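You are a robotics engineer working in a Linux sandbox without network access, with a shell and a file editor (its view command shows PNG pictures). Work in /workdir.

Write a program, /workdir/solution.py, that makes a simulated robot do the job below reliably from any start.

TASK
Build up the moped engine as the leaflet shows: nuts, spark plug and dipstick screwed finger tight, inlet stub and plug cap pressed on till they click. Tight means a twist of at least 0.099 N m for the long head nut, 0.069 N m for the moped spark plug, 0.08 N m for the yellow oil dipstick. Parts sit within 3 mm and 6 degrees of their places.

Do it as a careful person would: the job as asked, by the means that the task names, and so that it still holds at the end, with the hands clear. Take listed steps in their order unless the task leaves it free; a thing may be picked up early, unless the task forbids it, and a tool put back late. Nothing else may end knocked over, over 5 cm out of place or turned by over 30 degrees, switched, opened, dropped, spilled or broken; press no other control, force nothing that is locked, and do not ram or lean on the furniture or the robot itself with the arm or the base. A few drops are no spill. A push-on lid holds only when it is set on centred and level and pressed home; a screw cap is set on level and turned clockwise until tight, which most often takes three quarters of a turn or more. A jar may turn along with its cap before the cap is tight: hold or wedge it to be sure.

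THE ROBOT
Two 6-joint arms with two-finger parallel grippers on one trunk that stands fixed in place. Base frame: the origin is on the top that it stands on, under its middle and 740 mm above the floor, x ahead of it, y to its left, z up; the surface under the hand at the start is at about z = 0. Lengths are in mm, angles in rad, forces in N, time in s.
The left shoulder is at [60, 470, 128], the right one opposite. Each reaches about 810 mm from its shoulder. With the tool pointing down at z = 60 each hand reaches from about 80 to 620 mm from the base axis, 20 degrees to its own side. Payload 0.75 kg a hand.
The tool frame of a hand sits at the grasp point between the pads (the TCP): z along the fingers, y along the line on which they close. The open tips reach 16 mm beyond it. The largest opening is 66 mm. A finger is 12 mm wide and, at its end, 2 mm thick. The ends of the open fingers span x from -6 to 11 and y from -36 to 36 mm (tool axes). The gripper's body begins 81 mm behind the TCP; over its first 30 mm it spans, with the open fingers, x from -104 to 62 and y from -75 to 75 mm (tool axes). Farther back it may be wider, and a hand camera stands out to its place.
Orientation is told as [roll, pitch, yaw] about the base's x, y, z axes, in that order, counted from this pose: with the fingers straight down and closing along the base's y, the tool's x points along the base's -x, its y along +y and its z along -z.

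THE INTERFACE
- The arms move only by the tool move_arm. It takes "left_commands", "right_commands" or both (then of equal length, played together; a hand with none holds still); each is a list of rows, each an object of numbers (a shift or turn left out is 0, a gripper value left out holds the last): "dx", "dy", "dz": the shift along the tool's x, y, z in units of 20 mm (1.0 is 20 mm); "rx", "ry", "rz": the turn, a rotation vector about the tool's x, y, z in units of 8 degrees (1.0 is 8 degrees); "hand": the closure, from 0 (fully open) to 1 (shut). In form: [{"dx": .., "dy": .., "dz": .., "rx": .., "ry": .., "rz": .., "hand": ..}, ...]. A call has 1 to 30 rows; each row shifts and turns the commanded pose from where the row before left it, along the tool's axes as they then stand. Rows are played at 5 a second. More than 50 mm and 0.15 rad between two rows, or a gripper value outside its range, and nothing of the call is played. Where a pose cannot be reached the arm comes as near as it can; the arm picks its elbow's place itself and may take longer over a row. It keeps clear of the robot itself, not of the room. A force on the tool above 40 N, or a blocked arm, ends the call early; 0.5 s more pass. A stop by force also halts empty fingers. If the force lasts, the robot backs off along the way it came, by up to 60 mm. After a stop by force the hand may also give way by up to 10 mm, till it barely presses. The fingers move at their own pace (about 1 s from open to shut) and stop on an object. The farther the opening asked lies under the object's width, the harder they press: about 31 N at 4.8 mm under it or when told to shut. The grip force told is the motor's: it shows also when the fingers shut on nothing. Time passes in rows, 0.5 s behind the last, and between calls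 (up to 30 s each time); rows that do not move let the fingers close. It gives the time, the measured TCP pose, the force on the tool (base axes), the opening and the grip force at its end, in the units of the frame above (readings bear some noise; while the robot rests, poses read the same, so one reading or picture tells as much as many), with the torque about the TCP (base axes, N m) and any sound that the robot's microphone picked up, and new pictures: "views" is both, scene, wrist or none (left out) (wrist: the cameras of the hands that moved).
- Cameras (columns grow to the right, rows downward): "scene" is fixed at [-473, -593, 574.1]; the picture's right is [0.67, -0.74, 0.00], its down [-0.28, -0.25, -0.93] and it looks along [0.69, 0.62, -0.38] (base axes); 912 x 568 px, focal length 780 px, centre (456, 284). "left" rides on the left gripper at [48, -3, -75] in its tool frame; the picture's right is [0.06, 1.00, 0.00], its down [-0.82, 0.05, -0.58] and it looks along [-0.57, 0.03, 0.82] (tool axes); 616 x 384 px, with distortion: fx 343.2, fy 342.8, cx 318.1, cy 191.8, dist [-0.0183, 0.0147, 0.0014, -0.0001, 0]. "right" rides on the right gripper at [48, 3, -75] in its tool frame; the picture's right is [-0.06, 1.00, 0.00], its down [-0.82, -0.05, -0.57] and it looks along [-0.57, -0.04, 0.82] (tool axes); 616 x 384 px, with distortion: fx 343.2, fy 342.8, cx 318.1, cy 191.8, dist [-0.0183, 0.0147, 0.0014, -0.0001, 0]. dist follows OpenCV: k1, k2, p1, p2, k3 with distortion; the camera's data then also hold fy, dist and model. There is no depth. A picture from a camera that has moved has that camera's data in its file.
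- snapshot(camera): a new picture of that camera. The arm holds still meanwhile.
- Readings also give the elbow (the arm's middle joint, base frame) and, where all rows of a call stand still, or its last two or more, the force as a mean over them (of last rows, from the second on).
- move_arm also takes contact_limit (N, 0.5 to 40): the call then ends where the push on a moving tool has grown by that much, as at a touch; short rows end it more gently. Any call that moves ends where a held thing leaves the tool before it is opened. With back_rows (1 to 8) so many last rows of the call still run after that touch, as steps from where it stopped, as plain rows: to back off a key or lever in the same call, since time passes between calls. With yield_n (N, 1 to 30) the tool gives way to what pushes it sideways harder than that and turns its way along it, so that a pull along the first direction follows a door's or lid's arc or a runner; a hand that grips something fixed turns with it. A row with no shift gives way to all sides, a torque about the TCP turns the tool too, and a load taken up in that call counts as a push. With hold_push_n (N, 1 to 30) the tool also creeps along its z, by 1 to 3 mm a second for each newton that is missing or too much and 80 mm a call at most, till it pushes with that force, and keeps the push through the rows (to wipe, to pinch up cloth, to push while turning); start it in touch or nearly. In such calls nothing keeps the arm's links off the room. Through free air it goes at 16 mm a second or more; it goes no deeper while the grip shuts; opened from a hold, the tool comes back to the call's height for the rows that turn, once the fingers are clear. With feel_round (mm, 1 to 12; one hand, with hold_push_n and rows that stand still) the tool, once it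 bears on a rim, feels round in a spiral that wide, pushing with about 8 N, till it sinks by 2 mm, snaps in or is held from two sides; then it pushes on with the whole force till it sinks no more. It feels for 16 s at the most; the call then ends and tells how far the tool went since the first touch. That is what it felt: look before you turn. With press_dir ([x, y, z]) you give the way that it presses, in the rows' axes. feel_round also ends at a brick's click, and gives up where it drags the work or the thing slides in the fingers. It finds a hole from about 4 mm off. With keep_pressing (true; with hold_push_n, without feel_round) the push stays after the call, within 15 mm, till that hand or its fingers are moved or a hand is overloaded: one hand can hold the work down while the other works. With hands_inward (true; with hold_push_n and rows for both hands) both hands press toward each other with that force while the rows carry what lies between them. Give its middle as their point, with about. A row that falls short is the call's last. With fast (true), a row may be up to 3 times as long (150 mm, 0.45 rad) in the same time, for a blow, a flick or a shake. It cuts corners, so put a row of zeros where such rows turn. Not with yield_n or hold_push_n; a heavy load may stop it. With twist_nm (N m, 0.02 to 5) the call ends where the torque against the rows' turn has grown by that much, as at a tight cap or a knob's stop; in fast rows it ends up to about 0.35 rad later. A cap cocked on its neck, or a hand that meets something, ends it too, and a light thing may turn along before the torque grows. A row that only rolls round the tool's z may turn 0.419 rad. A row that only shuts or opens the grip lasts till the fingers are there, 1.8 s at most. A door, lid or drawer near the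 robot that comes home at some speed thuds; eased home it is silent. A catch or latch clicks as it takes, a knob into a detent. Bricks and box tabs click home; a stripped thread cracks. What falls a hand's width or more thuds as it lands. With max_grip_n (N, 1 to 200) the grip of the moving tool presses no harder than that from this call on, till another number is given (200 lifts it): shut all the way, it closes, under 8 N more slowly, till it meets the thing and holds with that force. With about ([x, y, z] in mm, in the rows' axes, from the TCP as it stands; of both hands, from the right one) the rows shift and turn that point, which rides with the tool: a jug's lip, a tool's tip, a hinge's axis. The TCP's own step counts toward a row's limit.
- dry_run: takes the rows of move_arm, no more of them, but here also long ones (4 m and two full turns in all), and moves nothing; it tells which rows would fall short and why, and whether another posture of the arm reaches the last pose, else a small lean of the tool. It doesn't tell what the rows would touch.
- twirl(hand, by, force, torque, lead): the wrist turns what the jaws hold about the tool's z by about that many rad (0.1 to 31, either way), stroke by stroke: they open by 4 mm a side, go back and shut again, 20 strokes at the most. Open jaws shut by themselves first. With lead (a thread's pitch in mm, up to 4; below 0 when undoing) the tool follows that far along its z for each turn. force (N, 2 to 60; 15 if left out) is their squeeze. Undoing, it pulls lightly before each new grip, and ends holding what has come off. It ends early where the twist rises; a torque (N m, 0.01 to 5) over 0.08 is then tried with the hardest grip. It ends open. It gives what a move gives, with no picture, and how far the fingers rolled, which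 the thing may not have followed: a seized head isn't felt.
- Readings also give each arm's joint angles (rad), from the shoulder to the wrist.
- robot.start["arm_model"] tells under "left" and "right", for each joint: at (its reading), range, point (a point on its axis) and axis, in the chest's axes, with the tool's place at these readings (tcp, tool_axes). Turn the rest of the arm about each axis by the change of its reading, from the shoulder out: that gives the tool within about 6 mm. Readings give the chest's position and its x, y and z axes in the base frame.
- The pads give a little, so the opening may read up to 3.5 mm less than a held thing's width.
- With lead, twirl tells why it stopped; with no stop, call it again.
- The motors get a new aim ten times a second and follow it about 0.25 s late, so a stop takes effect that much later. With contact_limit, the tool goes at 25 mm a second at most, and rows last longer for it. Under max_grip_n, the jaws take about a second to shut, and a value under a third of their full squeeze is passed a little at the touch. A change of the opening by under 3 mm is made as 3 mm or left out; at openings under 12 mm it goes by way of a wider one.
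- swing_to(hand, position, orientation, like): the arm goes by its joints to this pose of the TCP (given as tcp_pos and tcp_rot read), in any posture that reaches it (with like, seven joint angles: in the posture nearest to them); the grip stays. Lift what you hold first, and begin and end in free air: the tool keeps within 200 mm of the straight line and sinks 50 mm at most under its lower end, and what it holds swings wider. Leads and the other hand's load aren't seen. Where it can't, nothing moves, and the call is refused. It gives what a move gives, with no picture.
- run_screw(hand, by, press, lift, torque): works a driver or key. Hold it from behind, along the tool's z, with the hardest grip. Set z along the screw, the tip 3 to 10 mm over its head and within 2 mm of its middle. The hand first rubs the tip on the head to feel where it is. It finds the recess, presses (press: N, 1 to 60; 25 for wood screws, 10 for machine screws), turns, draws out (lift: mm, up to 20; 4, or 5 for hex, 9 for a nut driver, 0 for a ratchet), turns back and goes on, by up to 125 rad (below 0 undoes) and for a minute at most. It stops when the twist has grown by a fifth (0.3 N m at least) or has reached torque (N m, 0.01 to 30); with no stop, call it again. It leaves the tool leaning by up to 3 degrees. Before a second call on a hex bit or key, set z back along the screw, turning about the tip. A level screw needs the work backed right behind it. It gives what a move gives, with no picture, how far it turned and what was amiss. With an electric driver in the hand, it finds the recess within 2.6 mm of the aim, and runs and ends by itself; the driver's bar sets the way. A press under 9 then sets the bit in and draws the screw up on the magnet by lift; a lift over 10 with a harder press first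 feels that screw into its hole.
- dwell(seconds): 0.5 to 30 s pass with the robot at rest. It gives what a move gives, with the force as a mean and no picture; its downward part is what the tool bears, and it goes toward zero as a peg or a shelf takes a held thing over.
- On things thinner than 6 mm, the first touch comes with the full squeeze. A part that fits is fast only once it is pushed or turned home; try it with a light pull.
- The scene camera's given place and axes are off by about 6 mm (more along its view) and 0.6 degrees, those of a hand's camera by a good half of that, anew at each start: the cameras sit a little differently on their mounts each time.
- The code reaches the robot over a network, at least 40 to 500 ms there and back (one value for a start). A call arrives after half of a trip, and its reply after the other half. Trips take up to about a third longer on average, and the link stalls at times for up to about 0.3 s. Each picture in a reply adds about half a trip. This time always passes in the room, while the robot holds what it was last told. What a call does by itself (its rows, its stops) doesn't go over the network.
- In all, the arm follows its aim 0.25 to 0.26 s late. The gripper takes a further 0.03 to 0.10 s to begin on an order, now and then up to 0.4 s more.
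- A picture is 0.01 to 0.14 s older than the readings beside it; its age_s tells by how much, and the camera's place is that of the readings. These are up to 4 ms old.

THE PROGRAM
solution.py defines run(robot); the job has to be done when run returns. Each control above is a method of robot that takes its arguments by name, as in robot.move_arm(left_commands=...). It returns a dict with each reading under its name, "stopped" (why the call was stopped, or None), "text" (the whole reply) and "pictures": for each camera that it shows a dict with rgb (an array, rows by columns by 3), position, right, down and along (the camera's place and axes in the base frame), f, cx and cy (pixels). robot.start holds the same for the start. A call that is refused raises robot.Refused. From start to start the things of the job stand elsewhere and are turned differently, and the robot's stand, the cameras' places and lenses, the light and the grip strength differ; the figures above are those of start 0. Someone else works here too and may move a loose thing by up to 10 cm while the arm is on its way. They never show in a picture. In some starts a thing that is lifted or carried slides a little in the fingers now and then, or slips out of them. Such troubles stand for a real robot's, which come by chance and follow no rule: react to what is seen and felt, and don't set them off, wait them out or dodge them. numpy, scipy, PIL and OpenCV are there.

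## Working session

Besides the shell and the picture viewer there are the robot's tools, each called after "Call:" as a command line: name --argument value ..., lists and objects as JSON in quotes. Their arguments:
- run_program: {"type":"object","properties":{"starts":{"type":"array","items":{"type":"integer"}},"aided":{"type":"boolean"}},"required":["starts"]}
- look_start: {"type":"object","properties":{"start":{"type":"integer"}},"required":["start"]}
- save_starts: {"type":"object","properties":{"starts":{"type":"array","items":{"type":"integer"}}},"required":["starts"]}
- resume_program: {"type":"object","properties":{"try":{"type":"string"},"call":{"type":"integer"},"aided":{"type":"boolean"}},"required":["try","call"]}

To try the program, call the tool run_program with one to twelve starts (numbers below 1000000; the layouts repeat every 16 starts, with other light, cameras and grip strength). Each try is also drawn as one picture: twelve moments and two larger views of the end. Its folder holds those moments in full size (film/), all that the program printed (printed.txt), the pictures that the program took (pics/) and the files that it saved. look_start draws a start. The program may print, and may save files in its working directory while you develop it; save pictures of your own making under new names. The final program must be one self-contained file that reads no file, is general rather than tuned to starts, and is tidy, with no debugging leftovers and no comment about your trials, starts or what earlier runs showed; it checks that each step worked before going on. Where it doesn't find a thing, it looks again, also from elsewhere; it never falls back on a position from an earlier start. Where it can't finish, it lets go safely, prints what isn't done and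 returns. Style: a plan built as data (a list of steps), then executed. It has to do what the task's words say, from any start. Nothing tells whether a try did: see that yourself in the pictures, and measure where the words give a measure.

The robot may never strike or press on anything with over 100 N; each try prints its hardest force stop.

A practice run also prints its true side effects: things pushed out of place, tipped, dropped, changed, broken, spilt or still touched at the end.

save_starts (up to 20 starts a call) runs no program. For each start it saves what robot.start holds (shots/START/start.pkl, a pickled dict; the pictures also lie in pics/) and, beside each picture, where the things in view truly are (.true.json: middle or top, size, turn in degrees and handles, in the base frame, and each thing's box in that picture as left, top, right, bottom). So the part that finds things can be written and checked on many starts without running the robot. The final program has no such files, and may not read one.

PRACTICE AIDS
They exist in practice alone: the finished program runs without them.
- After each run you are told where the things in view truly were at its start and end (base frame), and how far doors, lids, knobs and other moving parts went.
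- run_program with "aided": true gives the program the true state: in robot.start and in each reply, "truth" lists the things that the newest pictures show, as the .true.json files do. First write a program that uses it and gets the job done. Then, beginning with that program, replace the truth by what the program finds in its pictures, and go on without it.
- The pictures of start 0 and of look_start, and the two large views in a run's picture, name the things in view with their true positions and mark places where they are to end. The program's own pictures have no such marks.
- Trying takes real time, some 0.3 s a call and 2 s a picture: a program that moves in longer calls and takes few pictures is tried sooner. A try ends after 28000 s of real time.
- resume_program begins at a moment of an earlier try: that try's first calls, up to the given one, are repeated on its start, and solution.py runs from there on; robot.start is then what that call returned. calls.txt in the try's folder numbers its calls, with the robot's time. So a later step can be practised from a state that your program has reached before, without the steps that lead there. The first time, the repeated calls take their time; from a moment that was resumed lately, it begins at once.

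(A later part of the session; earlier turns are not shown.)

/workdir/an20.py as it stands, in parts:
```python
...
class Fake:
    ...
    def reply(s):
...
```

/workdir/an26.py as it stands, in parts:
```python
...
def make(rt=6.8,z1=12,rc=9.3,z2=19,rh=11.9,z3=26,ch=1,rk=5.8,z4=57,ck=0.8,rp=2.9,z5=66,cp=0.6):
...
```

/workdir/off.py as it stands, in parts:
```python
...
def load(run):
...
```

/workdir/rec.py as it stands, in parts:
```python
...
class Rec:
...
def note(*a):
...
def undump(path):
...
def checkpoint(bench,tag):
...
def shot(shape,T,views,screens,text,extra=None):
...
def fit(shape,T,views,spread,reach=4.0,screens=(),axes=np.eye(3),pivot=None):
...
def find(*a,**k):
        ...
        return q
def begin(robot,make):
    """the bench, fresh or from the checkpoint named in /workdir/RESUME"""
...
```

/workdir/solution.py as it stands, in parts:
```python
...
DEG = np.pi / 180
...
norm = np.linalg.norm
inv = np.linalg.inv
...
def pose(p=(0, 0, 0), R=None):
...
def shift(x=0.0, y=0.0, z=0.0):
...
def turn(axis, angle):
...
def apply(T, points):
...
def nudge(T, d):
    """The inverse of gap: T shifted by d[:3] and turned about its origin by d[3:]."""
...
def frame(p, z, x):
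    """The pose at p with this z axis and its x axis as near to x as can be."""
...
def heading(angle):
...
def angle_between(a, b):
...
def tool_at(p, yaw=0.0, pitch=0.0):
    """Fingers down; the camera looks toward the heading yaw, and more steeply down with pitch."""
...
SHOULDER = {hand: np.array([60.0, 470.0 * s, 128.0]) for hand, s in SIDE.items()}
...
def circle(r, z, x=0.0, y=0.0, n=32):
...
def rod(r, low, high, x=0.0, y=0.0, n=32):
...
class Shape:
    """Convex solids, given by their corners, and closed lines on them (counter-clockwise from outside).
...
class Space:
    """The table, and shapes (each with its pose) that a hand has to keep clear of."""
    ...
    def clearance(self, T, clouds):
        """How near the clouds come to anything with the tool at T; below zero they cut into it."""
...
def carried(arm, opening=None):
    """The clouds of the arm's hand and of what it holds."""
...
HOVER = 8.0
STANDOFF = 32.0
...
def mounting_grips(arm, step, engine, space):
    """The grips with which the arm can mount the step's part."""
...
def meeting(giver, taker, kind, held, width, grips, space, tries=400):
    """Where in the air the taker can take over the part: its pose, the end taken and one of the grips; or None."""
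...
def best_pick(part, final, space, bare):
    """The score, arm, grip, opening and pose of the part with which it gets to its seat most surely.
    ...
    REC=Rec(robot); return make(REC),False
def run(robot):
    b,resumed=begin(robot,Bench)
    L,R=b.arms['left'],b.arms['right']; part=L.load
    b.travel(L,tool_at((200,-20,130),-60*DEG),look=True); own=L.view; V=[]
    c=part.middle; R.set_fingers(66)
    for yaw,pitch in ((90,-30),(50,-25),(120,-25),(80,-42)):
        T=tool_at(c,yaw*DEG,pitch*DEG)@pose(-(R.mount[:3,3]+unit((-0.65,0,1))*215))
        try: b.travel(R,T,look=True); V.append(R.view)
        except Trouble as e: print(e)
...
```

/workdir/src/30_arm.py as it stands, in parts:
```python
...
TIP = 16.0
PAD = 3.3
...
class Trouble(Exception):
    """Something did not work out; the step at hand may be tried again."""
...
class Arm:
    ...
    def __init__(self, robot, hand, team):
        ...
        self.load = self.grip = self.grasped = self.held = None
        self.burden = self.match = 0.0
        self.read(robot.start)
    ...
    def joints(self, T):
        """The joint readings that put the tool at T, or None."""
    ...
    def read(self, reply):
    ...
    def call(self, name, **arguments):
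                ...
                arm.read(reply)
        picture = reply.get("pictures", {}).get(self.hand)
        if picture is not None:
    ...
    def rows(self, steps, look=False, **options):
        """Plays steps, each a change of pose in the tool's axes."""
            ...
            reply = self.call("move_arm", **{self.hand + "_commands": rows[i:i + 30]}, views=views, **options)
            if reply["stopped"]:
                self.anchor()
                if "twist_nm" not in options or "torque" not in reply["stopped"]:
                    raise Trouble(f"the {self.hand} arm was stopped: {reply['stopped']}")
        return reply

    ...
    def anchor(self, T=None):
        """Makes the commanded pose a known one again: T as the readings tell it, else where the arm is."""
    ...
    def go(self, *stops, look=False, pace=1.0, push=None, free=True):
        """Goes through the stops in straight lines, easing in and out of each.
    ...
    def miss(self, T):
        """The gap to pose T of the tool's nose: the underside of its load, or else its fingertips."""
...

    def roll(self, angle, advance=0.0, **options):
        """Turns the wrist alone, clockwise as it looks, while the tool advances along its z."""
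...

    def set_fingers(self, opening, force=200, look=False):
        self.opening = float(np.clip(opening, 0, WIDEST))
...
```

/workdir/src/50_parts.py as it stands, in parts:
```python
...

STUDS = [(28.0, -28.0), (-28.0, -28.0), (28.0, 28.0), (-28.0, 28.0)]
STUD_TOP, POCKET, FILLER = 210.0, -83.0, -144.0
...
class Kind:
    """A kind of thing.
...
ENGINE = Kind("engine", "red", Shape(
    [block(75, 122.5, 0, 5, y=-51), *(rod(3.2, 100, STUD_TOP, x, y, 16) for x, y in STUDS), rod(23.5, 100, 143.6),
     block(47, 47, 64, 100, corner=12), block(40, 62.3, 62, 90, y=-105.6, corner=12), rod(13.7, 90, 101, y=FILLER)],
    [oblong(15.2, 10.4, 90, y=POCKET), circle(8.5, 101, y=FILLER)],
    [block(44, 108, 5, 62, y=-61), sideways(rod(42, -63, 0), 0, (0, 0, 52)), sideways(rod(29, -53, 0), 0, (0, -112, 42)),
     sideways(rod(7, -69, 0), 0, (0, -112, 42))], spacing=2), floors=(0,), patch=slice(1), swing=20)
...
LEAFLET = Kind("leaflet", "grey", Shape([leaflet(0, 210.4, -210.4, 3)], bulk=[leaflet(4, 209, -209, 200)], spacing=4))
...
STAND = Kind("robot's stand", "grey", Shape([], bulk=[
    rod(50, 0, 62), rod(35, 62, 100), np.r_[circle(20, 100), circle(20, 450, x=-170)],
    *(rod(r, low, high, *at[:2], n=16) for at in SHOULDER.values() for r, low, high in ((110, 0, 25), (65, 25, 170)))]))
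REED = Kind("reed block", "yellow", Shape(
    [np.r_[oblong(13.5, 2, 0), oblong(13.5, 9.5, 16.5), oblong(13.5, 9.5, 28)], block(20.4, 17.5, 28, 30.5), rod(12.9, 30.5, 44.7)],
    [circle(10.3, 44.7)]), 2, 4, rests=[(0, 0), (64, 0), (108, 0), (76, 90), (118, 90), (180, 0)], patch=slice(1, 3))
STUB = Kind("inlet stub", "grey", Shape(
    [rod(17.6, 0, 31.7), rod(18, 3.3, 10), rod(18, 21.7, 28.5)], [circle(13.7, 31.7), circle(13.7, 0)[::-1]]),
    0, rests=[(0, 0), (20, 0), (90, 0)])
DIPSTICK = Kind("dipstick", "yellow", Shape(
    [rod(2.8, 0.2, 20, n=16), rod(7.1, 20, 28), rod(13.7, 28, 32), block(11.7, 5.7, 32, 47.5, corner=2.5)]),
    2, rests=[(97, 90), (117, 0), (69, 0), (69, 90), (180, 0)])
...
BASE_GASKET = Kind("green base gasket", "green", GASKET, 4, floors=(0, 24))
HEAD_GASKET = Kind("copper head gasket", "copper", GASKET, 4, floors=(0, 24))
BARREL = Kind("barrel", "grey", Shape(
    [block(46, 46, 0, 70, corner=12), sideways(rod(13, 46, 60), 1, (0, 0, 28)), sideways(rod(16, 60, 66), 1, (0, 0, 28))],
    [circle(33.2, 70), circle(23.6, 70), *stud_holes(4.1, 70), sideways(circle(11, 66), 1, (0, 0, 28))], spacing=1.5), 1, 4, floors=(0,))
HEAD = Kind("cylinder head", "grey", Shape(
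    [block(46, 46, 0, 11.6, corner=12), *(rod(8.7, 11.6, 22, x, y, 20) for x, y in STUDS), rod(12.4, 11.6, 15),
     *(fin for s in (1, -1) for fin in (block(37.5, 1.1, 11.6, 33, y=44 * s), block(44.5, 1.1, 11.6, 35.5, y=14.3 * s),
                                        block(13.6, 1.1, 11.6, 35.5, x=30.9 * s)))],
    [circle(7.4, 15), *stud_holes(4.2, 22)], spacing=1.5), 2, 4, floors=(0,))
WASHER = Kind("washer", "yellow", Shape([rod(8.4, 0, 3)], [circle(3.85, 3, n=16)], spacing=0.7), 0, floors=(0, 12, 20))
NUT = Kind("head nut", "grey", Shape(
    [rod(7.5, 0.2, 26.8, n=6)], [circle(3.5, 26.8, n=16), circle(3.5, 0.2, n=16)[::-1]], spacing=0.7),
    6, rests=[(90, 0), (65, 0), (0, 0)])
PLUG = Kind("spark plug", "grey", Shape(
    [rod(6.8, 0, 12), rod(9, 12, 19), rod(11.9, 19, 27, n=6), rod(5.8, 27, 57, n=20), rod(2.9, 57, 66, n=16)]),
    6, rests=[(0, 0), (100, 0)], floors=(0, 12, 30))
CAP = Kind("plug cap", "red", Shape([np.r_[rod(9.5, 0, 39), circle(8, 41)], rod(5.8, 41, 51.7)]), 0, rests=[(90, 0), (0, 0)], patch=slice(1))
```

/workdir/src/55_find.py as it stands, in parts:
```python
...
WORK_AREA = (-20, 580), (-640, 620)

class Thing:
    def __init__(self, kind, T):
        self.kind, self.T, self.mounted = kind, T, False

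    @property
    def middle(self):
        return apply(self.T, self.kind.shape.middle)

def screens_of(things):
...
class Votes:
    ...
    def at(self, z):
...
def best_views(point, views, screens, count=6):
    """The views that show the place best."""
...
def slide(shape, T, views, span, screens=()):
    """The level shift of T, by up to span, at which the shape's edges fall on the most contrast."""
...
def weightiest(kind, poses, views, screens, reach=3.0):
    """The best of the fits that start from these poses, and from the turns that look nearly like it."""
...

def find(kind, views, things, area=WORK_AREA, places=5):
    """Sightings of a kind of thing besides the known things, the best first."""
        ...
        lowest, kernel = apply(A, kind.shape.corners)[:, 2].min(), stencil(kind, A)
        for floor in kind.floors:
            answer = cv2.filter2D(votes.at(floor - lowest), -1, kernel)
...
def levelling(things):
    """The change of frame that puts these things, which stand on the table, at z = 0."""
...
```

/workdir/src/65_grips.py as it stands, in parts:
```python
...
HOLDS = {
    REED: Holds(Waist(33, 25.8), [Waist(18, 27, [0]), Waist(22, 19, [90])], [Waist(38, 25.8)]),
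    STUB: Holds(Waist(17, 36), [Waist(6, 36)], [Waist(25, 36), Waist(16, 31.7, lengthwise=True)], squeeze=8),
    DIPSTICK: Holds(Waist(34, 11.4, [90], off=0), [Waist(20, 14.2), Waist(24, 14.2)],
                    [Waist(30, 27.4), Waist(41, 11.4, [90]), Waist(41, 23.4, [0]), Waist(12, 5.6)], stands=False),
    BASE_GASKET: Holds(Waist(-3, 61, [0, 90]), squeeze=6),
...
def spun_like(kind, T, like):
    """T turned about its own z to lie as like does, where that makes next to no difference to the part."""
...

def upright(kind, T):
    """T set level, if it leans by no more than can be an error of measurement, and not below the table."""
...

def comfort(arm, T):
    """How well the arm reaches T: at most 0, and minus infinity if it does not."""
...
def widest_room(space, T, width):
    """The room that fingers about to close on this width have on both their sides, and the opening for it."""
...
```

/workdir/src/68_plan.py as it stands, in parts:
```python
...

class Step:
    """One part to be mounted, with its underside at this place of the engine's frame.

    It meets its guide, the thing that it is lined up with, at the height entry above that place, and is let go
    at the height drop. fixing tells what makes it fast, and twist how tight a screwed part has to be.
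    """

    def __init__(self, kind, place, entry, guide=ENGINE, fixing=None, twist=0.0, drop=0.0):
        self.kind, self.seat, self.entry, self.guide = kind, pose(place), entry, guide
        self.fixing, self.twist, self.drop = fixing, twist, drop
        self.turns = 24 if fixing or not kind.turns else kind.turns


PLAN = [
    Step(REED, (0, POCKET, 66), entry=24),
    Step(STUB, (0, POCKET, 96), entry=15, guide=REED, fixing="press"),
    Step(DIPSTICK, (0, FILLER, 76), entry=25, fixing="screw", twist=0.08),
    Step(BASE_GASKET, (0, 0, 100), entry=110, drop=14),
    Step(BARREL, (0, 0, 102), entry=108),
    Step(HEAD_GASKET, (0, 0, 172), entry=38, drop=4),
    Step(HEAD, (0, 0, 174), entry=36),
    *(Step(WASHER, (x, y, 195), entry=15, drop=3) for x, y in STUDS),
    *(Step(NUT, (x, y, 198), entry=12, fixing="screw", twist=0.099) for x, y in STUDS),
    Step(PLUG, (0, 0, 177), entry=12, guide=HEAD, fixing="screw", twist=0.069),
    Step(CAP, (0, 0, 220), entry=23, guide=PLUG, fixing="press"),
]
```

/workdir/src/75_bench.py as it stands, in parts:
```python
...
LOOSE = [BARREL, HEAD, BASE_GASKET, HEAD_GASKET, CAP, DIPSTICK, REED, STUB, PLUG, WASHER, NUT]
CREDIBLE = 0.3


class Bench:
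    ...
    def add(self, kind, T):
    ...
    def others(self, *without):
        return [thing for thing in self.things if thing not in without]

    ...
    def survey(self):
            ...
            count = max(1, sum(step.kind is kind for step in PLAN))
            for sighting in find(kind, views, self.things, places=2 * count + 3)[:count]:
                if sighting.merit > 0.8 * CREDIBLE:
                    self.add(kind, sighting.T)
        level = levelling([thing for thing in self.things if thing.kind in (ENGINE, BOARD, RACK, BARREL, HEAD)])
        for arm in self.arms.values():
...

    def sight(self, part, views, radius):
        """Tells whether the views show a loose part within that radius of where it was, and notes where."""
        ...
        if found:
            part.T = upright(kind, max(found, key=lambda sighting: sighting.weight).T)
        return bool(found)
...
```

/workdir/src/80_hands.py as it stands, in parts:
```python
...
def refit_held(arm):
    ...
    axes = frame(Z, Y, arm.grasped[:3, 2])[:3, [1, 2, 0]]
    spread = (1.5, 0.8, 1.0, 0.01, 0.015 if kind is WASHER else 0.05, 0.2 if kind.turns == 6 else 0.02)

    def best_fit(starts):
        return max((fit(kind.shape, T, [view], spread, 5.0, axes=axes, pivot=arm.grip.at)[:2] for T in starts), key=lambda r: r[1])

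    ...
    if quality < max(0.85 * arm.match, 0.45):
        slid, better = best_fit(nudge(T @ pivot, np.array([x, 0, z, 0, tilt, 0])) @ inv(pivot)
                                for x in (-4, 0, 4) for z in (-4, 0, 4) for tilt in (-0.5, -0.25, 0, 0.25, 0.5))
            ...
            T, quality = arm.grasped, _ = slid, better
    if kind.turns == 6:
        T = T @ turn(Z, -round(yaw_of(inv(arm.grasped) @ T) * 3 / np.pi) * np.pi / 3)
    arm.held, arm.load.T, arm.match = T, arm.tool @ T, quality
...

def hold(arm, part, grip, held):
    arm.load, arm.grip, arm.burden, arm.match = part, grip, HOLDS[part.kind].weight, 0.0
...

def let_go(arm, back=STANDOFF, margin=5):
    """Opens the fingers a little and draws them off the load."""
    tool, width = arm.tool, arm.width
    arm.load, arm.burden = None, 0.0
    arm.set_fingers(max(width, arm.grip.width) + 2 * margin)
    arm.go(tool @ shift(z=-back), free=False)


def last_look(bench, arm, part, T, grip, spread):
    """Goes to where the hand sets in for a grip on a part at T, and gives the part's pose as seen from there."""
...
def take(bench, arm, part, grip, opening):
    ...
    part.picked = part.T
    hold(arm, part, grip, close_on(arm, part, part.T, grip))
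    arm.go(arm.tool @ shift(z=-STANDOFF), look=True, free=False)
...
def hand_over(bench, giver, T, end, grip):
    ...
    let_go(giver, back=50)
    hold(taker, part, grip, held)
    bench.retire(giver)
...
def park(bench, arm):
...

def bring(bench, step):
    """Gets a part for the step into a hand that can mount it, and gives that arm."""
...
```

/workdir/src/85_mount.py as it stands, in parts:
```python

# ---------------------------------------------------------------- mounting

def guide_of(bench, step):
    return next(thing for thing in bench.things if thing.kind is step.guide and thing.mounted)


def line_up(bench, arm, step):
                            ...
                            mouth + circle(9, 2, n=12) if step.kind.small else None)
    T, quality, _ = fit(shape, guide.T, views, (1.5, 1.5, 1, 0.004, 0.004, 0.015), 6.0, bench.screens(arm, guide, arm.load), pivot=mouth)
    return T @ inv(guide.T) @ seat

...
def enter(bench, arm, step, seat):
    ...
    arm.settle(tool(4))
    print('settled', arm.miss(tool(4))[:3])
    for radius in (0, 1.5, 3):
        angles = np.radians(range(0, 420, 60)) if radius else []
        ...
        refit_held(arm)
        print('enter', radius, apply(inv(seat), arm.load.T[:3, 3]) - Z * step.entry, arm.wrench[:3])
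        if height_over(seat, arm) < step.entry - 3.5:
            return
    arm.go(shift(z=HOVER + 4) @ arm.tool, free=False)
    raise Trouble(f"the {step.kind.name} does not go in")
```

View /tmp/m.png

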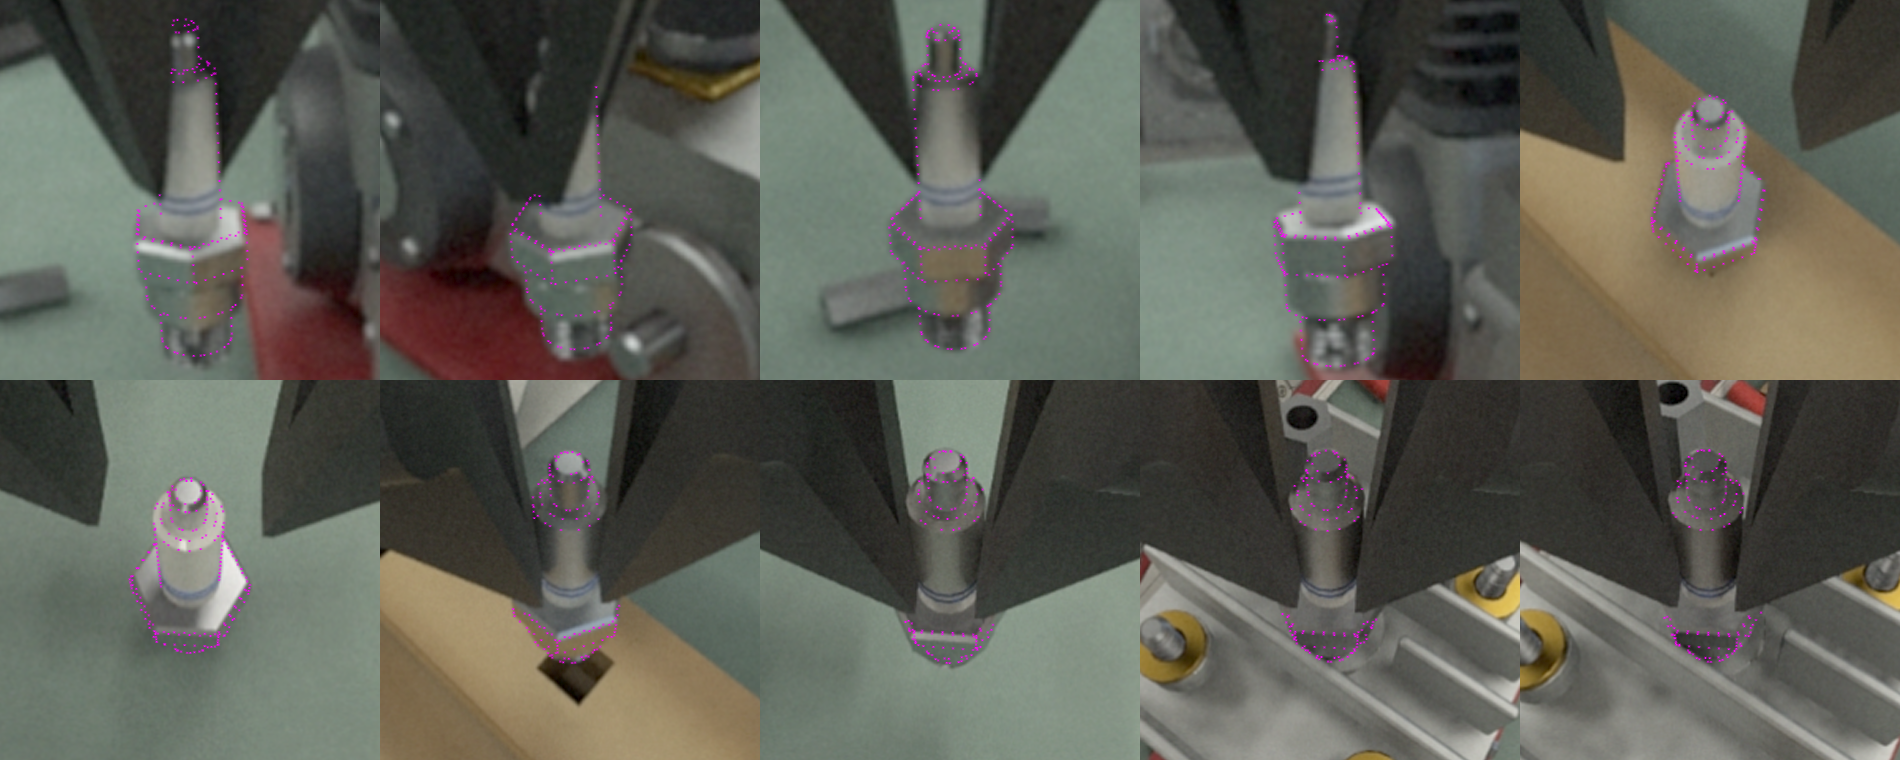

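```bash
cd /workdir
python3 - <<'E'
from sub import *
cut('src/50_parts.py','PLUG = Kind','CAP = Kind','''PLUG = Kind("spark plug", "grey", Shape(
    [rod(7, 0, 10.5), rod(9.5, 10.5, 19), rod(11.9, 19, 26.5, n=6), np.r_[rod(5.75, 26.5, 56.6, n=20), circle(4.6, 57.8, n=20)],
     np.r_[rod(2.9, 57.8, 64.9, n=16), circle(2, 65.8, n=16)]]), 6, rests=[(0, 0), (100, 0)], floors=(0, 12, 31.5))
''')
sub('src/50_parts.py','[(28.0, -28.0), (-28.0, -28.0), (28.0, 28.0), (-28.0, 28.0)]','[(28.0, -28.0), (-28.0, 28.0), (-28.0, -28.0), (28.0, 28.0)]')

cut('src/65_grips.py','def upright','def comfort','''def at_rest(kind, T):
    """T set level, and down on what it lies on, where it is off by no more than an error of measurement."""
    if angle_between(T[:3, 2], Z) < (12 if kind is WASHER else 5) * DEG:
        T = frame(apply(T, kind.shape.middle), Z, T[:3, 0]) @ pose(-kind.shape.middle)
    lowest = apply(T, kind.shape.corners)[:, 2].min()
    floor = min(kind.floors, key=lambda z: abs(z - lowest))
    return shift(z=floor - lowest if abs(floor - lowest) < 2 or lowest < 0 else 0) @ T


''')
import re
for f in ('75_bench','80_hands'):
    s=open(f'src/{f}.py').read(); open(f'src/{f}.py','w').write(s.replace('upright(','at_rest('))

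cut('src/68_plan.py','class Step',None,'''class Step:
    """One part to be mounted, with its underside at this place of the engine's frame.

    It meets its guide, the thing that it is lined up with, at the height entry above that place, and is lowered
    to the height drop. There it is let go, pressed home, or screwed down to a twist on a thread of this pitch.
    """

    def __init__(self, kind, place, entry, drop=0.0, guide=ENGINE, fixing="lay", pitch=0.0, twist=0.0):
        self.kind, self.seat, self.entry, self.drop, self.guide = kind, pose(place), entry, drop, guide
        self.fixing, self.pitch, self.twist = fixing, pitch, twist
        self.turns = kind.turns if fixing == "lay" and kind.turns else 24


PLAN = [
    Step(REED, (0, POCKET, 66), entry=24),
    Step(STUB, (0, POCKET, 96), entry=15, guide=REED, fixing="press"),
    Step(DIPSTICK, (0, FILLER, 75), entry=26, drop=5, fixing="screw", pitch=1.5, twist=0.08),
    Step(BASE_GASKET, (0, 0, 100), entry=110, drop=14),
    Step(BARREL, (0, 0, 102), entry=108),
    Step(HEAD_GASKET, (0, 0, 172), entry=38, drop=4),
    Step(HEAD, (0, 0, 174), entry=36),
    *(Step(WASHER, (x, y, 195), entry=15, drop=3) for x, y in STUDS),
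    *(Step(NUT, (x, y, 198), entry=12, drop=6, fixing="screw", pitch=1.0, twist=0.099) for x, y in STUDS),
    Step(PLUG, (0, 0, 178), entry=11, drop=5, guide=HEAD, fixing="screw", pitch=1.25, twist=0.069),
    Step(CAP, (0, 0, 217), entry=19, guide=PLUG, fixing="press"),
]
''')

# arm
sub('src/30_arm.py','''            if reply["stopped"]:
                self.anchor()
                if "twist_nm" not in options or "torque" not in reply["stopped"]:
                    raise Trouble(f"the {self.hand} arm was stopped: {reply['stopped']}")
''','''            why, part = reply["stopped"] or "", self.load
            lost = part and self.opening == 0 and ("left the tool" in why or self.width < self.grip.width - 9)
            if lost:
                self.release()
                part.lost = True
            if why:
                self.anchor()
            if lost:
                raise Trouble(f"the {part.kind.name} slipped out of the fingers")
            if why and not ("twist_nm" in options and "torque" in why):
                raise Trouble(f"the {self.hand} arm was {why}")
''')
sub('src/30_arm.py','''        picture = reply.get("pictures"''','''        self.heard += f" {reply.get('heard', '')}".rstrip()
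        picture = reply.get("pictures"''')
sub('src/30_arm.py','self.burden = self.match = 0.0','self.burden, self.match, self.heard = 0.0, 0.0, ""')
cut('src/30_arm.py','    def roll(','    def set_fingers','''    def roll(self, angle, advance=0.0, off=0.0, **options):
        """Turns the hand clockwise, as it looks, about a line so far off its axis, while it advances along that."""
        count = int(abs(angle) / 0.41) + 1
        step = shift(off, 0, advance / count) @ turn(Z, angle / count) @ shift(-off)
        self.aim = self.aim @ np.linalg.matrix_power(step, count)
        return self.rows([step] * count, **options)

''')
open('src/30_arm.py','a').write('''
    def hold(self, part, grip, held):
        """Takes note that the fingers hold a part, with the pose held in the tool's frame."""
        self.load, self.grip, self.burden, self.match = part, grip, HOLDS[part.kind].weight, 0.0
        self.held = self.grasped = held
        part.T = self.tool @ held

    def release(self):
        self.load, self.burden = None, 0.0
''')
sub('src/55_find.py','''class Thing:
    def __init__(self, kind, T):
        self.kind, self.T, self.mounted = kind, T, False
''','''class Thing:
    """A thing at pose T. A part that is on its guide has a seat, and is mounted once it is seen to sit there."""

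    def __init__(self, kind, T):
        self.kind, self.T, self.picked, self.seat = kind, T, T, None
        self.mounted = self.lost = False
''')
sub('src/55_find.py','def find(kind, views, things, area=WORK_AREA, places=5):','def find(kind, views, things, area=WORK_AREA, places=5, floors=()):')
sub('src/55_find.py','for floor in kind.floors:','for floor in {*kind.floors, *floors}:')

# bench
sub('src/75_bench.py','''        return [thing for thing in self.things if thing not in without]''','''        return [thing for thing in self.things if thing not in without and not thing.lost]''')
cut('src/75_bench.py','    def sight(',None,'''    def sight(self, part, views, radius=None, floors=()):
        """Tells whether the views show a loose part within that radius of where it was, and notes where."""
        kind, screens, (x, y, _) = part.kind, screens_of(self.others(part)), part.middle
        if not views:
            return False
        area = WORK_AREA if radius is None else ((x - radius, x + radius), (y - radius, y + radius))
        found = find(kind, views, self.others(part), area, 3 if radius else 6, floors)
        found.append(weightiest(kind, [slide(kind.shape, part.T, views, 4, screens)[1]], views, screens))
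        found = [sighting for sighting in found if sighting.merit > CREDIBLE]
        if found:
            part.T = at_rest(kind, max(found, key=lambda sighting: sighting.weight).T)
        return bool(found)

    def nearest_arm(self, point):
        return min(self.arms.values(), key=lambda arm: norm(point - SHOULDER[arm.hand]))

    def locate(self, arm, part):
        """Makes sure of where a loose part lies; if it is gone, looks ever farther round."""
        margin = part.kind.shape.radius + 25
        if not part.lost and self.sight(part, self.inspect(arm, part), margin):
            return
        part.lost, last, views = True, part.T, []
        spot = part.middle * (1, 1, 0)
        outlooks = [(self.arms[hand], tool_at((x, y, z), yaw * DEG, pitch * DEG))
                    for hand in SURVEY for x, y, z, yaw, pitch in SURVEY[hand]]
        outlooks.sort(key=lambda outlook: norm(outlook[1][:3, 3] * (1, 1, 0) - spot))
        for some, radius in ((outlooks[:6], margin + 110), (outlooks[6:14], 300), (outlooks[14:], None)):
            for arm, tool in sorted(some, key=lambda outlook: outlook[0].hand):
                self.retire(arm.other)
                views += self.glance(arm, tool)
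            part.T = last
            if self.sight(part, views, radius, LEDGES):
                ledge = [apply(part.T, part.kind.shape.corners)[:, 2].min()]
                if self.sight(part, self.inspect(self.nearest_arm(part.middle), part, count=3), margin, ledge):
                    part.lost = False
                    return
        part.T = last
        raise Trouble(f"the {part.kind.name} is not to be found")

    def glance(self, arm, tool):
        """A picture from that pose, or from above it, if the hand can get there."""
        for tool in (tool, shift(z=40) @ tool):
            if arm.joints(tool) is not None and self.space(arm).clearance(tool, carried(arm)) > 15:
                self.travel(arm, tool, look=True)
                return [arm.view]
        return []
''')
sub('src/75_bench.py','CREDIBLE = 0.3\n','CREDIBLE = 0.3\nLEDGES = (5, 42, 90, 100, 186, 210)\n')
sub('src/75_bench.py','''            for sighting in find(kind, views, self.things, places=2 * count + 3)[:count]:
                if sighting.merit > 0.8 * CREDIBLE:
                    self.add(kind, sighting.T)
        level = levelling([thing for thing in self.things if''','''            found = [s.T for s in find(kind, views, self.others(), places=2 * count + 3) if s.merit > 0.8 * CREDIBLE]
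            for k in range(count):
                self.add(kind, found[k] if k < len(found) else self.engine.T).lost = k >= len(found)
        level = levelling([thing for thing in self.others() if''')

# hands
cut('src/80_hands.py','def hold(','def last_look','''def let_go(arm, back=STANDOFF, margin=5):
    """Opens the fingers a little and draws them off the load."""
    tool = arm.tool
    arm.release()
    arm.set_fingers(max(arm.width, arm.grip.width) + 2 * margin)
    arm.go(tool @ shift(z=-back), free=False)


''')
sub('src/80_hands.py','hold(arm, part, grip, close_on','arm.hold(part, grip, close_on')
sub('src/80_hands.py','hold(taker, part, grip, held)','taker.hold(part, grip, held)')
sub('src/80_hands.py','(1.5, 0.8, 1.0, 0.01, 0.015 if kind is WASHER else 0.05,','(1.5, 0.8, 0.4, 0.008, 0.012,')
sub('src/80_hands.py','''    def best_fit(starts):
        return max((fit(kind.shape, T, [view], spread, 5.0,''','''    def best_fit(starts, doubt=1):
        return max((fit(kind.shape, T, [view], spread * doubt, 5.0,''')
sub('src/80_hands.py','spread = (1.5, 0.8, 0.4, 0.008, 0.012, 0.2 if kind.turns == 6 else 0.02)','spread = np.array([1.5, 0.8, 0.4, 0.008, 0.012, 0.2 if kind.turns == 6 else 0.02])')
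cut('src/80_hands.py','        slid, better','    if kind.turns == 6:\n        T = T','''        starts = [nudge(T @ pivot, np.array([x, 0, z, 0, tilt, 0])) @ inv(pivot)
                  for x in (-4, 0, 4) for z in (-4, 0, 4) for tilt in (-0.5, -0.25, 0, 0.25, 0.5)]
        slid, better = best_fit(starts, (1.5, 1, 5, 2, 10, 2))
        if better > quality + 0.07:
            T, quality = slid, better
            arm.grasped = T
''')
cut('src/80_hands.py','def bring(',None,'''def bare_space(bench):
    return Space(screens_of(thing for thing in bench.things if thing.mounted or thing.kind in (LEAFLET, STAND)))


def final_grips(bench, step):
    return {arm: mounting_grips(arm, step, bench.engine, bare_space(bench)) for arm in bench.arms.values()}


def pick_for(bench, part, final):
    return None if part.lost else best_pick(part, final, Space(screens_of(bench.others(part))), bare_space(bench))


def choose_part(bench, step):
    """The loose part of the step's kind that is best to get at."""
    parts, final = [thing for thing in bench.things if thing.kind is step.kind and not thing.mounted], final_grips(bench, step)
    return parts[0] if len(parts) == 1 else max(parts, key=lambda part: (pick_for(bench, part, final) or [-np.inf])[0])


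def fetch(bench, part, final):
    """Finds a loose part and picks it up; gives the arm that has it."""
    pick = pick_for(bench, part, final)
    bench.locate(pick[1] if pick else bench.nearest_arm(part.middle), part)
    pick = pick_for(bench, part, final)
    if pick is None:
        raise Trouble(f"no hand can get at the {part.kind.name}")
    _, arm, grip, opening, part.T = pick
    take(bench, arm, part, grip, opening)
    return arm


def bring(bench, step, part):
    """Gets the part into a hand that can mount it, and gives that arm."""
    final = final_grips(bench, step)
    for _ in range(5):
        arm = next((arm for arm in bench.arms.values() if arm.load), None) or fetch(bench, part, final)
        if arm.grip in final[arm]:
            return arm
        place = arm.grip.waist in HOLDS[step.kind].low and \\
            meeting(arm, arm.other, step.kind, arm.held, arm.grip.width, final[arm.other], Space(screens_of(bench.others(part))))
        if place:
            hand_over(bench, arm, *place)
        else:
            park(bench, arm)
    raise Trouble(f"the {step.kind.name} does not get into the right hand")
''')

# mounting
s=open('src/85_mount.py').read()
s=s.replace("    print('settled', arm.miss(tool(4))[:3])\n","").replace("        print('enter', radius, apply(inv(seat), arm.load.T[:3, 3]) - Z * step.entry, arm.wrench[:3])\n","")
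s=s.replace('''    arm.go(shift(z=HOVER + 4) @ arm.tool, free=False)
    raise Trouble(f"the {step.kind.name} does not go in")
''','''    raise Trouble(f"the {step.kind.name} does not go in")


def take_again(bench, step, part):
    """Takes hold of a part that is on its guide but not home, and gives the arm."""
    space, final = Space(screens_of(bench.others(part))), final_grips(bench, step)
    options = [(comfort(arm, part.T @ grip.T) + min(room, 4) / 2, arm, grip, opening) for arm in final for grip in final[arm]
               for room, opening in [widest_room(space, part.T @ grip.T @ shift(z=-6), grip.width)]]
    _, arm, grip, opening = max(options, key=lambda option: option[0])
    bench.retire(arm.other)
    arm.set_fingers(opening)
    above = part.T @ grip.T @ shift(z=-max(STANDOFF, step.entry - apply(inv(part.seat), part.T[:3, 3])[2]))
    bench.travel(arm, above)
    arm.hold(part, grip, close_on(arm, part, part.T, grip))
    return arm


def lay(arm, step, seat):
    let_go(arm, back=max(STANDOFF, step.entry - step.drop), margin=4)
    return True


def press(arm, step, seat):
    """Presses the part home, ever harder, and tells whether it clicked."""
    arm.set_fingers(0)
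    for push in (8, 14, 20, 26, 31):
        arm.go(seat @ inv(arm.held), push=-Z * push)
        clicked = "snap" in arm.heard or "click" in arm.heard
        if clicked or height_over(seat, arm) < -6:
            break
    arm.go(arm.tool, free=False)
    let_go(arm)
    return clicked


def screw(arm, step, seat):
    """Turns the part down stroke by stroke, and tells whether it got tight."""
    waist, corners, notch = arm.grip.waist, step.kind.shape.corners, 2 * np.pi / step.kind.turns
    opening = 2 * norm(corners[corners[:, 2] > waist.z, :2], axis=1).max() + 9
    height = np.clip(height_over(seat, arm), 0, step.drop + 1)

    def open_up():
        arm.go(arm.tool, free=False)
        arm.release()
        arm.set_fingers(opening)

    def grip_anew(back, off=0.0):
        open_up()
        if back:
            arm.roll(-back)
        arm.go(frame(apply(seat, Z * (max(height, 0) + waist.z + TIP)), -seat[:3, 2], arm.tool[:3, 0]) @ shift(-off))
        arm.set_fingers(0)
        if not waist.width - 5 < arm.width < opening - 5:
            raise Trouble(f"the {step.kind.name} is not between the fingers")

    def tighten():
        grip_anew(notch * (arm.q[5] > 2.4), PAD)
        twists = [0.0, 0.0]
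        while len(twists) < 10 and twists[-1] < 2.5 * step.twist:
            arm.roll(0.02, off=PAD)
            twists.append(arm.wrench[5] - WRIST_FRICTION)
        return np.mean(sorted(twists)[-3:]) > step.twist or twists[-1] > 2.5 * step.twist

    tight = False
    while not tight and height > -2.5 * step.pitch:
        angle = 2.85 - arm.q[5]
        advance = step.pitch * angle / (2 * np.pi)
        arm.go(arm.tool, push=-3 * Z)
        start = arm.q[5]
        stopped = arm.roll(angle, advance, twist_nm=0.8 * step.twist)["stopped"]
        height -= max(advance * (arm.q[5] - start) / angle, 0.3)
        tight = (stopped or arm.wrench[5] - WRIST_FRICTION > step.twist) and tighten()
        if not tight:
            grip_anew((arm.q[5] + 2.85) // notch * notch)
    open_up()
    arm.go(arm.tool @ shift(z=-STANDOFF), free=False)
    return tight


FIXINGS = {"lay": lay, "press": press, "screw": screw}


def sits(bench, step, part):
    """Looks at a part that was put on its guide, notes where it is, and tells whether that is its seat."""
    kind, seat = step.kind, part.seat
    part.T = spun_like(kind, seat, part.T) if kind.turns != 2 or step.fixing == "lay" else frame(seat[:3, 3], Z, part.T[:3, 0])
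    arm = bench.nearest_arm(part.middle)
    views, screens = bench.inspect(arm, part), bench.screens(arm, part)
    spins = np.arange(0, 2 * np.pi / kind.turns - 0.01, 0.35) if step.fixing == "screw" else [0]
    T, quality, _ = max((fit(kind.shape, part.T @ shift(z=z) @ turn(Z, spin), views, (1, 1, 2, 0.04, 0.04, 0.2), 4.0, screens)
                         for z in (0, 3.5, 7) for spin in spins), key=lambda result: result[1])
    off = apply(inv(seat), T[:3, 3])
    if quality > CREDIBLE and norm(off[:2]) < 2.5 and off[2] < 2.3 and angle_between(T[:3, 2], seat[:3, 2]) < 5 * DEG:
        part.T = frame(T[:3, 3], seat[:3, 2], T[:3, 0])
        return True
    starts = [T] + [part.T @ shift(z=z) @ turn(heading(way), 0.25 * (way > 0))
                    for z in np.arange(4, step.entry + 5, 4) for way in np.pi / 2 * np.arange(5 if kind.height < 4 else 1)]
    best = weightiest(kind, starts, views, screens)
    part.T = best.T
    if best.merit < CREDIBLE or norm(apply(inv(seat), best.middle)[:2]) > 4 or angle_between(best.T[:3, 2], Z) > 0.5:
        part.seat, part.lost = None, best.merit < CREDIBLE
    return False


def mount(bench, step, part):
    """One go at the step; raises Trouble unless the part is then seen on its seat, and is fast."""
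    if part.seat is None:
        arm = bring(bench, step, part)
        part.seat, arm.heard = line_up(bench, arm, step), ""
        enter(bench, arm, step, part.seat)
    else:
        arm = take_again(bench, step, part)
    arm.go(part.seat @ shift(z=step.drop - 2.5) @ inv(arm.held), pace=0.6, free=False)
    fast = FIXINGS[step.fixing](arm, step, part.seat)
    if not sits(bench, step, part):
        raise Trouble(f"the {step.kind.name} does not sit on its seat")
    if not fast:
        raise Trouble(f"the {step.kind.name} is not fast")
    part.mounted = True
''')
s=s.replace('# ---------------------------------------------------------------- mounting\n','# ---------------------------------------------------------------- mounting\n\nWRIST_FRICTION = 0.04\n\n')
s=s.replace('''    T, quality, _ = fit(shape, guide.T, views, (1.5, 1.5, 1, 0.004, 0.004, 0.015), 6.0, bench.screens(arm, guide, arm.load), pivot=mouth)
''','''    T = fit(shape, guide.T, views, (1.5, 1.5, 1, 0.004, 0.004, 0.015), 6.0, bench.screens(arm, guide, arm.load), pivot=mouth)[0]
''')
open('src/85_mount.py','w').write(s)

open('src/90_run.py','w').write('''

# ------------------------------------------------------------------ the job

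ATTEMPTS = 7


def back_off(bench, step, part):
    """After a trouble: gets the hands into free air, with the part if one of them has it."""
    for arm in bench.arms.values():
        if arm.load and part.seat is not None:
            arm.go(shift(z=max(step.entry + HOVER - height_over(part.seat, arm), 0)) @ arm.tool, free=False)
            part.seat = None
        elif not arm.load:
            if arm.opening == 0:
                arm.set_fingers(arm.width + 10)
            if bench.space(arm).clearance(arm.tool, carried(arm)) < 5:
                arm.go(arm.tool @ shift(z=-STANDOFF), free=False)
    if part.lost:
        part.seat = None


def carry_out(bench, step):
    """Works at a step until it is done, or has failed too often."""
    part, failed = choose_part(bench, step), False
    for attempt in range(ATTEMPTS):
        try:
            if failed:
                back_off(bench, step, part)
            return mount(bench, step, part)
        except Trouble as trouble:
            print(f"Attempt {attempt + 1}: {trouble}.")
            failed = True
    raise Trouble(f"the {step.kind.name} could not be mounted")


def run(robot):
    bench = Bench(robot)
    bench.survey()
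    for step in PLAN:
        carry_out(bench, step)
    for arm in bench.arms.values():
        bench.retire(arm)
''')

cut('rec.py','def begin(',None,'''def wrapfn(name,after):
    f=globals()[name]
    def g(*a,**k):
        try: r=f(*a,**k)
        except Trouble as e:
            note(name,'TROUBLE',e); raise
        after(r,*a,**k); return r
    globals()[name]=g
def _where(arm,seat): return apply(inv(seat),arm.load.T[:3,3]).round(1)
if 'sits' in globals():
    wrapfn('bring',lambda r,b,step,part: checkpoint(b,'brought '+step.kind.name))
    wrapfn('enter',lambda r,b,arm,step,seat: note('entered',_where(arm,seat)-Z*step.entry))
    def _sat(r,b,step,part):
        seat=part.seat if part.seat is not None else b.engine.T@step.seat
        note('sits',r,apply(inv(seat),part.T[:3,3]).round(1),part.lost)
    wrapfn('sits',_sat)
    _max_fit=[]
    def _done(r,b,step): print(f'{step.kind.name.split()[-1]}@{REC.n}',end=' '); checkpoint(b,'mounted '+step.kind.name)
    wrapfn('carry_out',_done)
    _sight=Bench.sight
    def sight(b,part,views,radius=None,floors=()):
        before=part.middle; r=_sight(b,part,views,radius,floors)
        note('sight',part.kind.name,len(views),radius,r,before.round(),'->',part.middle.round(1),'axis',part.T[:3,2].round(2))
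        if views: shot(part.kind.shape,part.T,best_views(part.middle,views,())[::-1] or views,screens_of(b.others(part)),f'sight {r}')
        return r
    Bench.sight=sight
    _inspect=Bench.inspect
    def inspect(b,arm,thing,*a,**k):
        b.last_views=v=_inspect(b,arm,thing,*a,**k); return v
    Bench.inspect=inspect
    wrapfn('sits',lambda r,b,step,part: shot(part.kind.shape,part.T,b.last_views,screens_of(b.others(part)),f'sits {r}'))
    _pick_for=pick_for
    def pick_for(b,part,final):
        t=time.time(); p=_pick_for(b,part,final)
        note('pick',part.kind.name,part.middle.round(),p and (round(p[0],1),p[1].hand,'z',p[2].waist.z,'d',p[2].depth,'open',p[3],'tilt',round(angle_between((p[4]@p[2].T)[:3,2],-Z)/DEG)),f'{time.time()-t:.1f}s'); return p
    _print=print
    def print(*a,**k):
        if REC and 'file' not in k and a and str(a[0]).startswith('Attempt'): note(*a); a=(f'[{REC.n}]',*a)
        _print(*a,**k)
def begin(robot,make):
    """the bench, fresh or from the checkpoint named in /workdir/RESUME"""
    global REC
    if robot.start['clock']>0.5:
        path=open('/workdir/RESUME').read().strip(); REC=Rec(robot,int(os.path.basename(path)[:-4])); bench=undump(path)
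        for t in bench.things:
            for k,v in (('lost',False),('seat',None),('picked',t.T)): t.__dict__.setdefault(k,v)
        for a in bench.arms.values():
            a.read(robot.start); a.__dict__.setdefault('heard','')
        return bench,True
    REC=Rec(robot); return make(REC),False
''')
open('exp/e11.py','w').write('''
def run(robot):
    b,resumed=begin(robot,Bench)
    if not resumed: b.survey(); checkpoint(b,'survey')
    for step in PLAN[15:]:
        try: carry_out(b,step)
        except Trouble as e: print('GAVE UP',e); return
''')
E
python3 build.py exp/e11.py; python3 -c "
import ast;ast.parse(open('/workdir/solution.py').read())"; echo /workdir/runs/025_start1/ck/461.pkl > RESUME
```

```text
(no output)
```

Call:
resume_program --try "025_start1" --call 461

```text
start 1: the program ran to its end; ended at 1618 s after 217 calls; force stops 0; side effects: none; picture: runs/028_start1/film.png
truly, at the start (base frame, mm): green base gasket middle [349.0, 432.0, 25.0], turned -84.0 degrees; cylinder barrel middle [150.0, 224.0, 35.0], turned 47.0 degrees; copper head gasket middle [458.0, 443.0, 25.0], turned -84.0 degrees; cylinder head middle [324.0, 265.0, 18.0], turned -65.0 degrees; thick head washer middle [225.0, -152.0, 22.0], turned -90.0 degrees; thick head washer middle [225.0, -192.0, 22.0], turned -90.0 degrees; thick head washer middle [225.0, -232.0, 22.0], turned -90.0 degrees; thick head washer middle [225.0, -272.0, 22.0], turned -90.0 degrees; reed valve block middle [134.0, -90.0, 23.0], turned 28.0 degrees; long head nut middle [146.0, 121.0, 7.0], turned 104.0 degrees; long head nut middle [125.0, 57.0, 7.0], turned 137.0 degrees; long head nut middle [315.0, -317.0, 19.0], turned 85.0 degrees; long head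 nut middle [154.0, -13.0, 7.0], turned -129.0 degrees; black inlet stub middle [172.0, -244.0, 16.0], turned -81.0 degrees; yellow oil dipstick middle [406.0, -79.0, 24.0], turned -9.0 degrees; moped spark plug middle [381.0, -240.0, 64.0], turned -90.0 degrees
truly, at the end (base frame, mm): cylinder barrel middle [295.0, 95.0, 137.0], turned 89.0 degrees; cylinder head middle [295.0, 104.0, 191.0], turned -90.0 degrees; thick head washer middle [323.0, 77.0, 196.0], turned -146.0 degrees; thick head washer middle [267.0, 133.0, 197.0], turned -159.0 degrees; thick head washer middle [267.0, 77.0, 197.0], turned -144.0 degrees; reed valve block middle [295.0, 21.0, 89.0], turned -90.0 degrees; long head nut middle [146.0, 121.0, 7.0], turned 104.0 degrees; long head nut middle [125.0, 57.0, 7.0], turned 137.0 degrees; long head nut middle [323.0, 77.0, 211.0], turned 45.0 degrees; long head nut middle [154.0, -13.0, 7.0], turned -129.0 degrees; black inlet stub middle [295.0, 21.0, 112.0], turned 128.0 degrees; yellow oil dipstick middle [295.0, -41.0, 104.0], turned 46.0 degrees; moped spark plug middle [295.0, 104.0, 211.0], turned 4.0 degrees; red plug cap middle [295.0, 104.0, 246.0], turned -137.0 degrees; jet needle middle [375.0, -433.0, 44.0], turned -90.0 degrees; brass float middle [302.0, -445.0, 38.0], turned -90.0 degrees
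plug@551 [598] Attempt 1: the plug cap does not sit on its seat.
[611] Attempt 2: the plug cap does not sit on its seat.
[625] Attempt 3: the plug cap does not sit on its seat.
[638] Attempt 4: the plug cap does not sit on its seat.
[651] Attempt 5: the plug cap does not sit on its seat.
[665] Attempt 6: the plug cap does not sit on its seat.
[678] Attempt 7: the plug cap does not sit on its seat.
GAVE UP the plug cap could not be mounted
```

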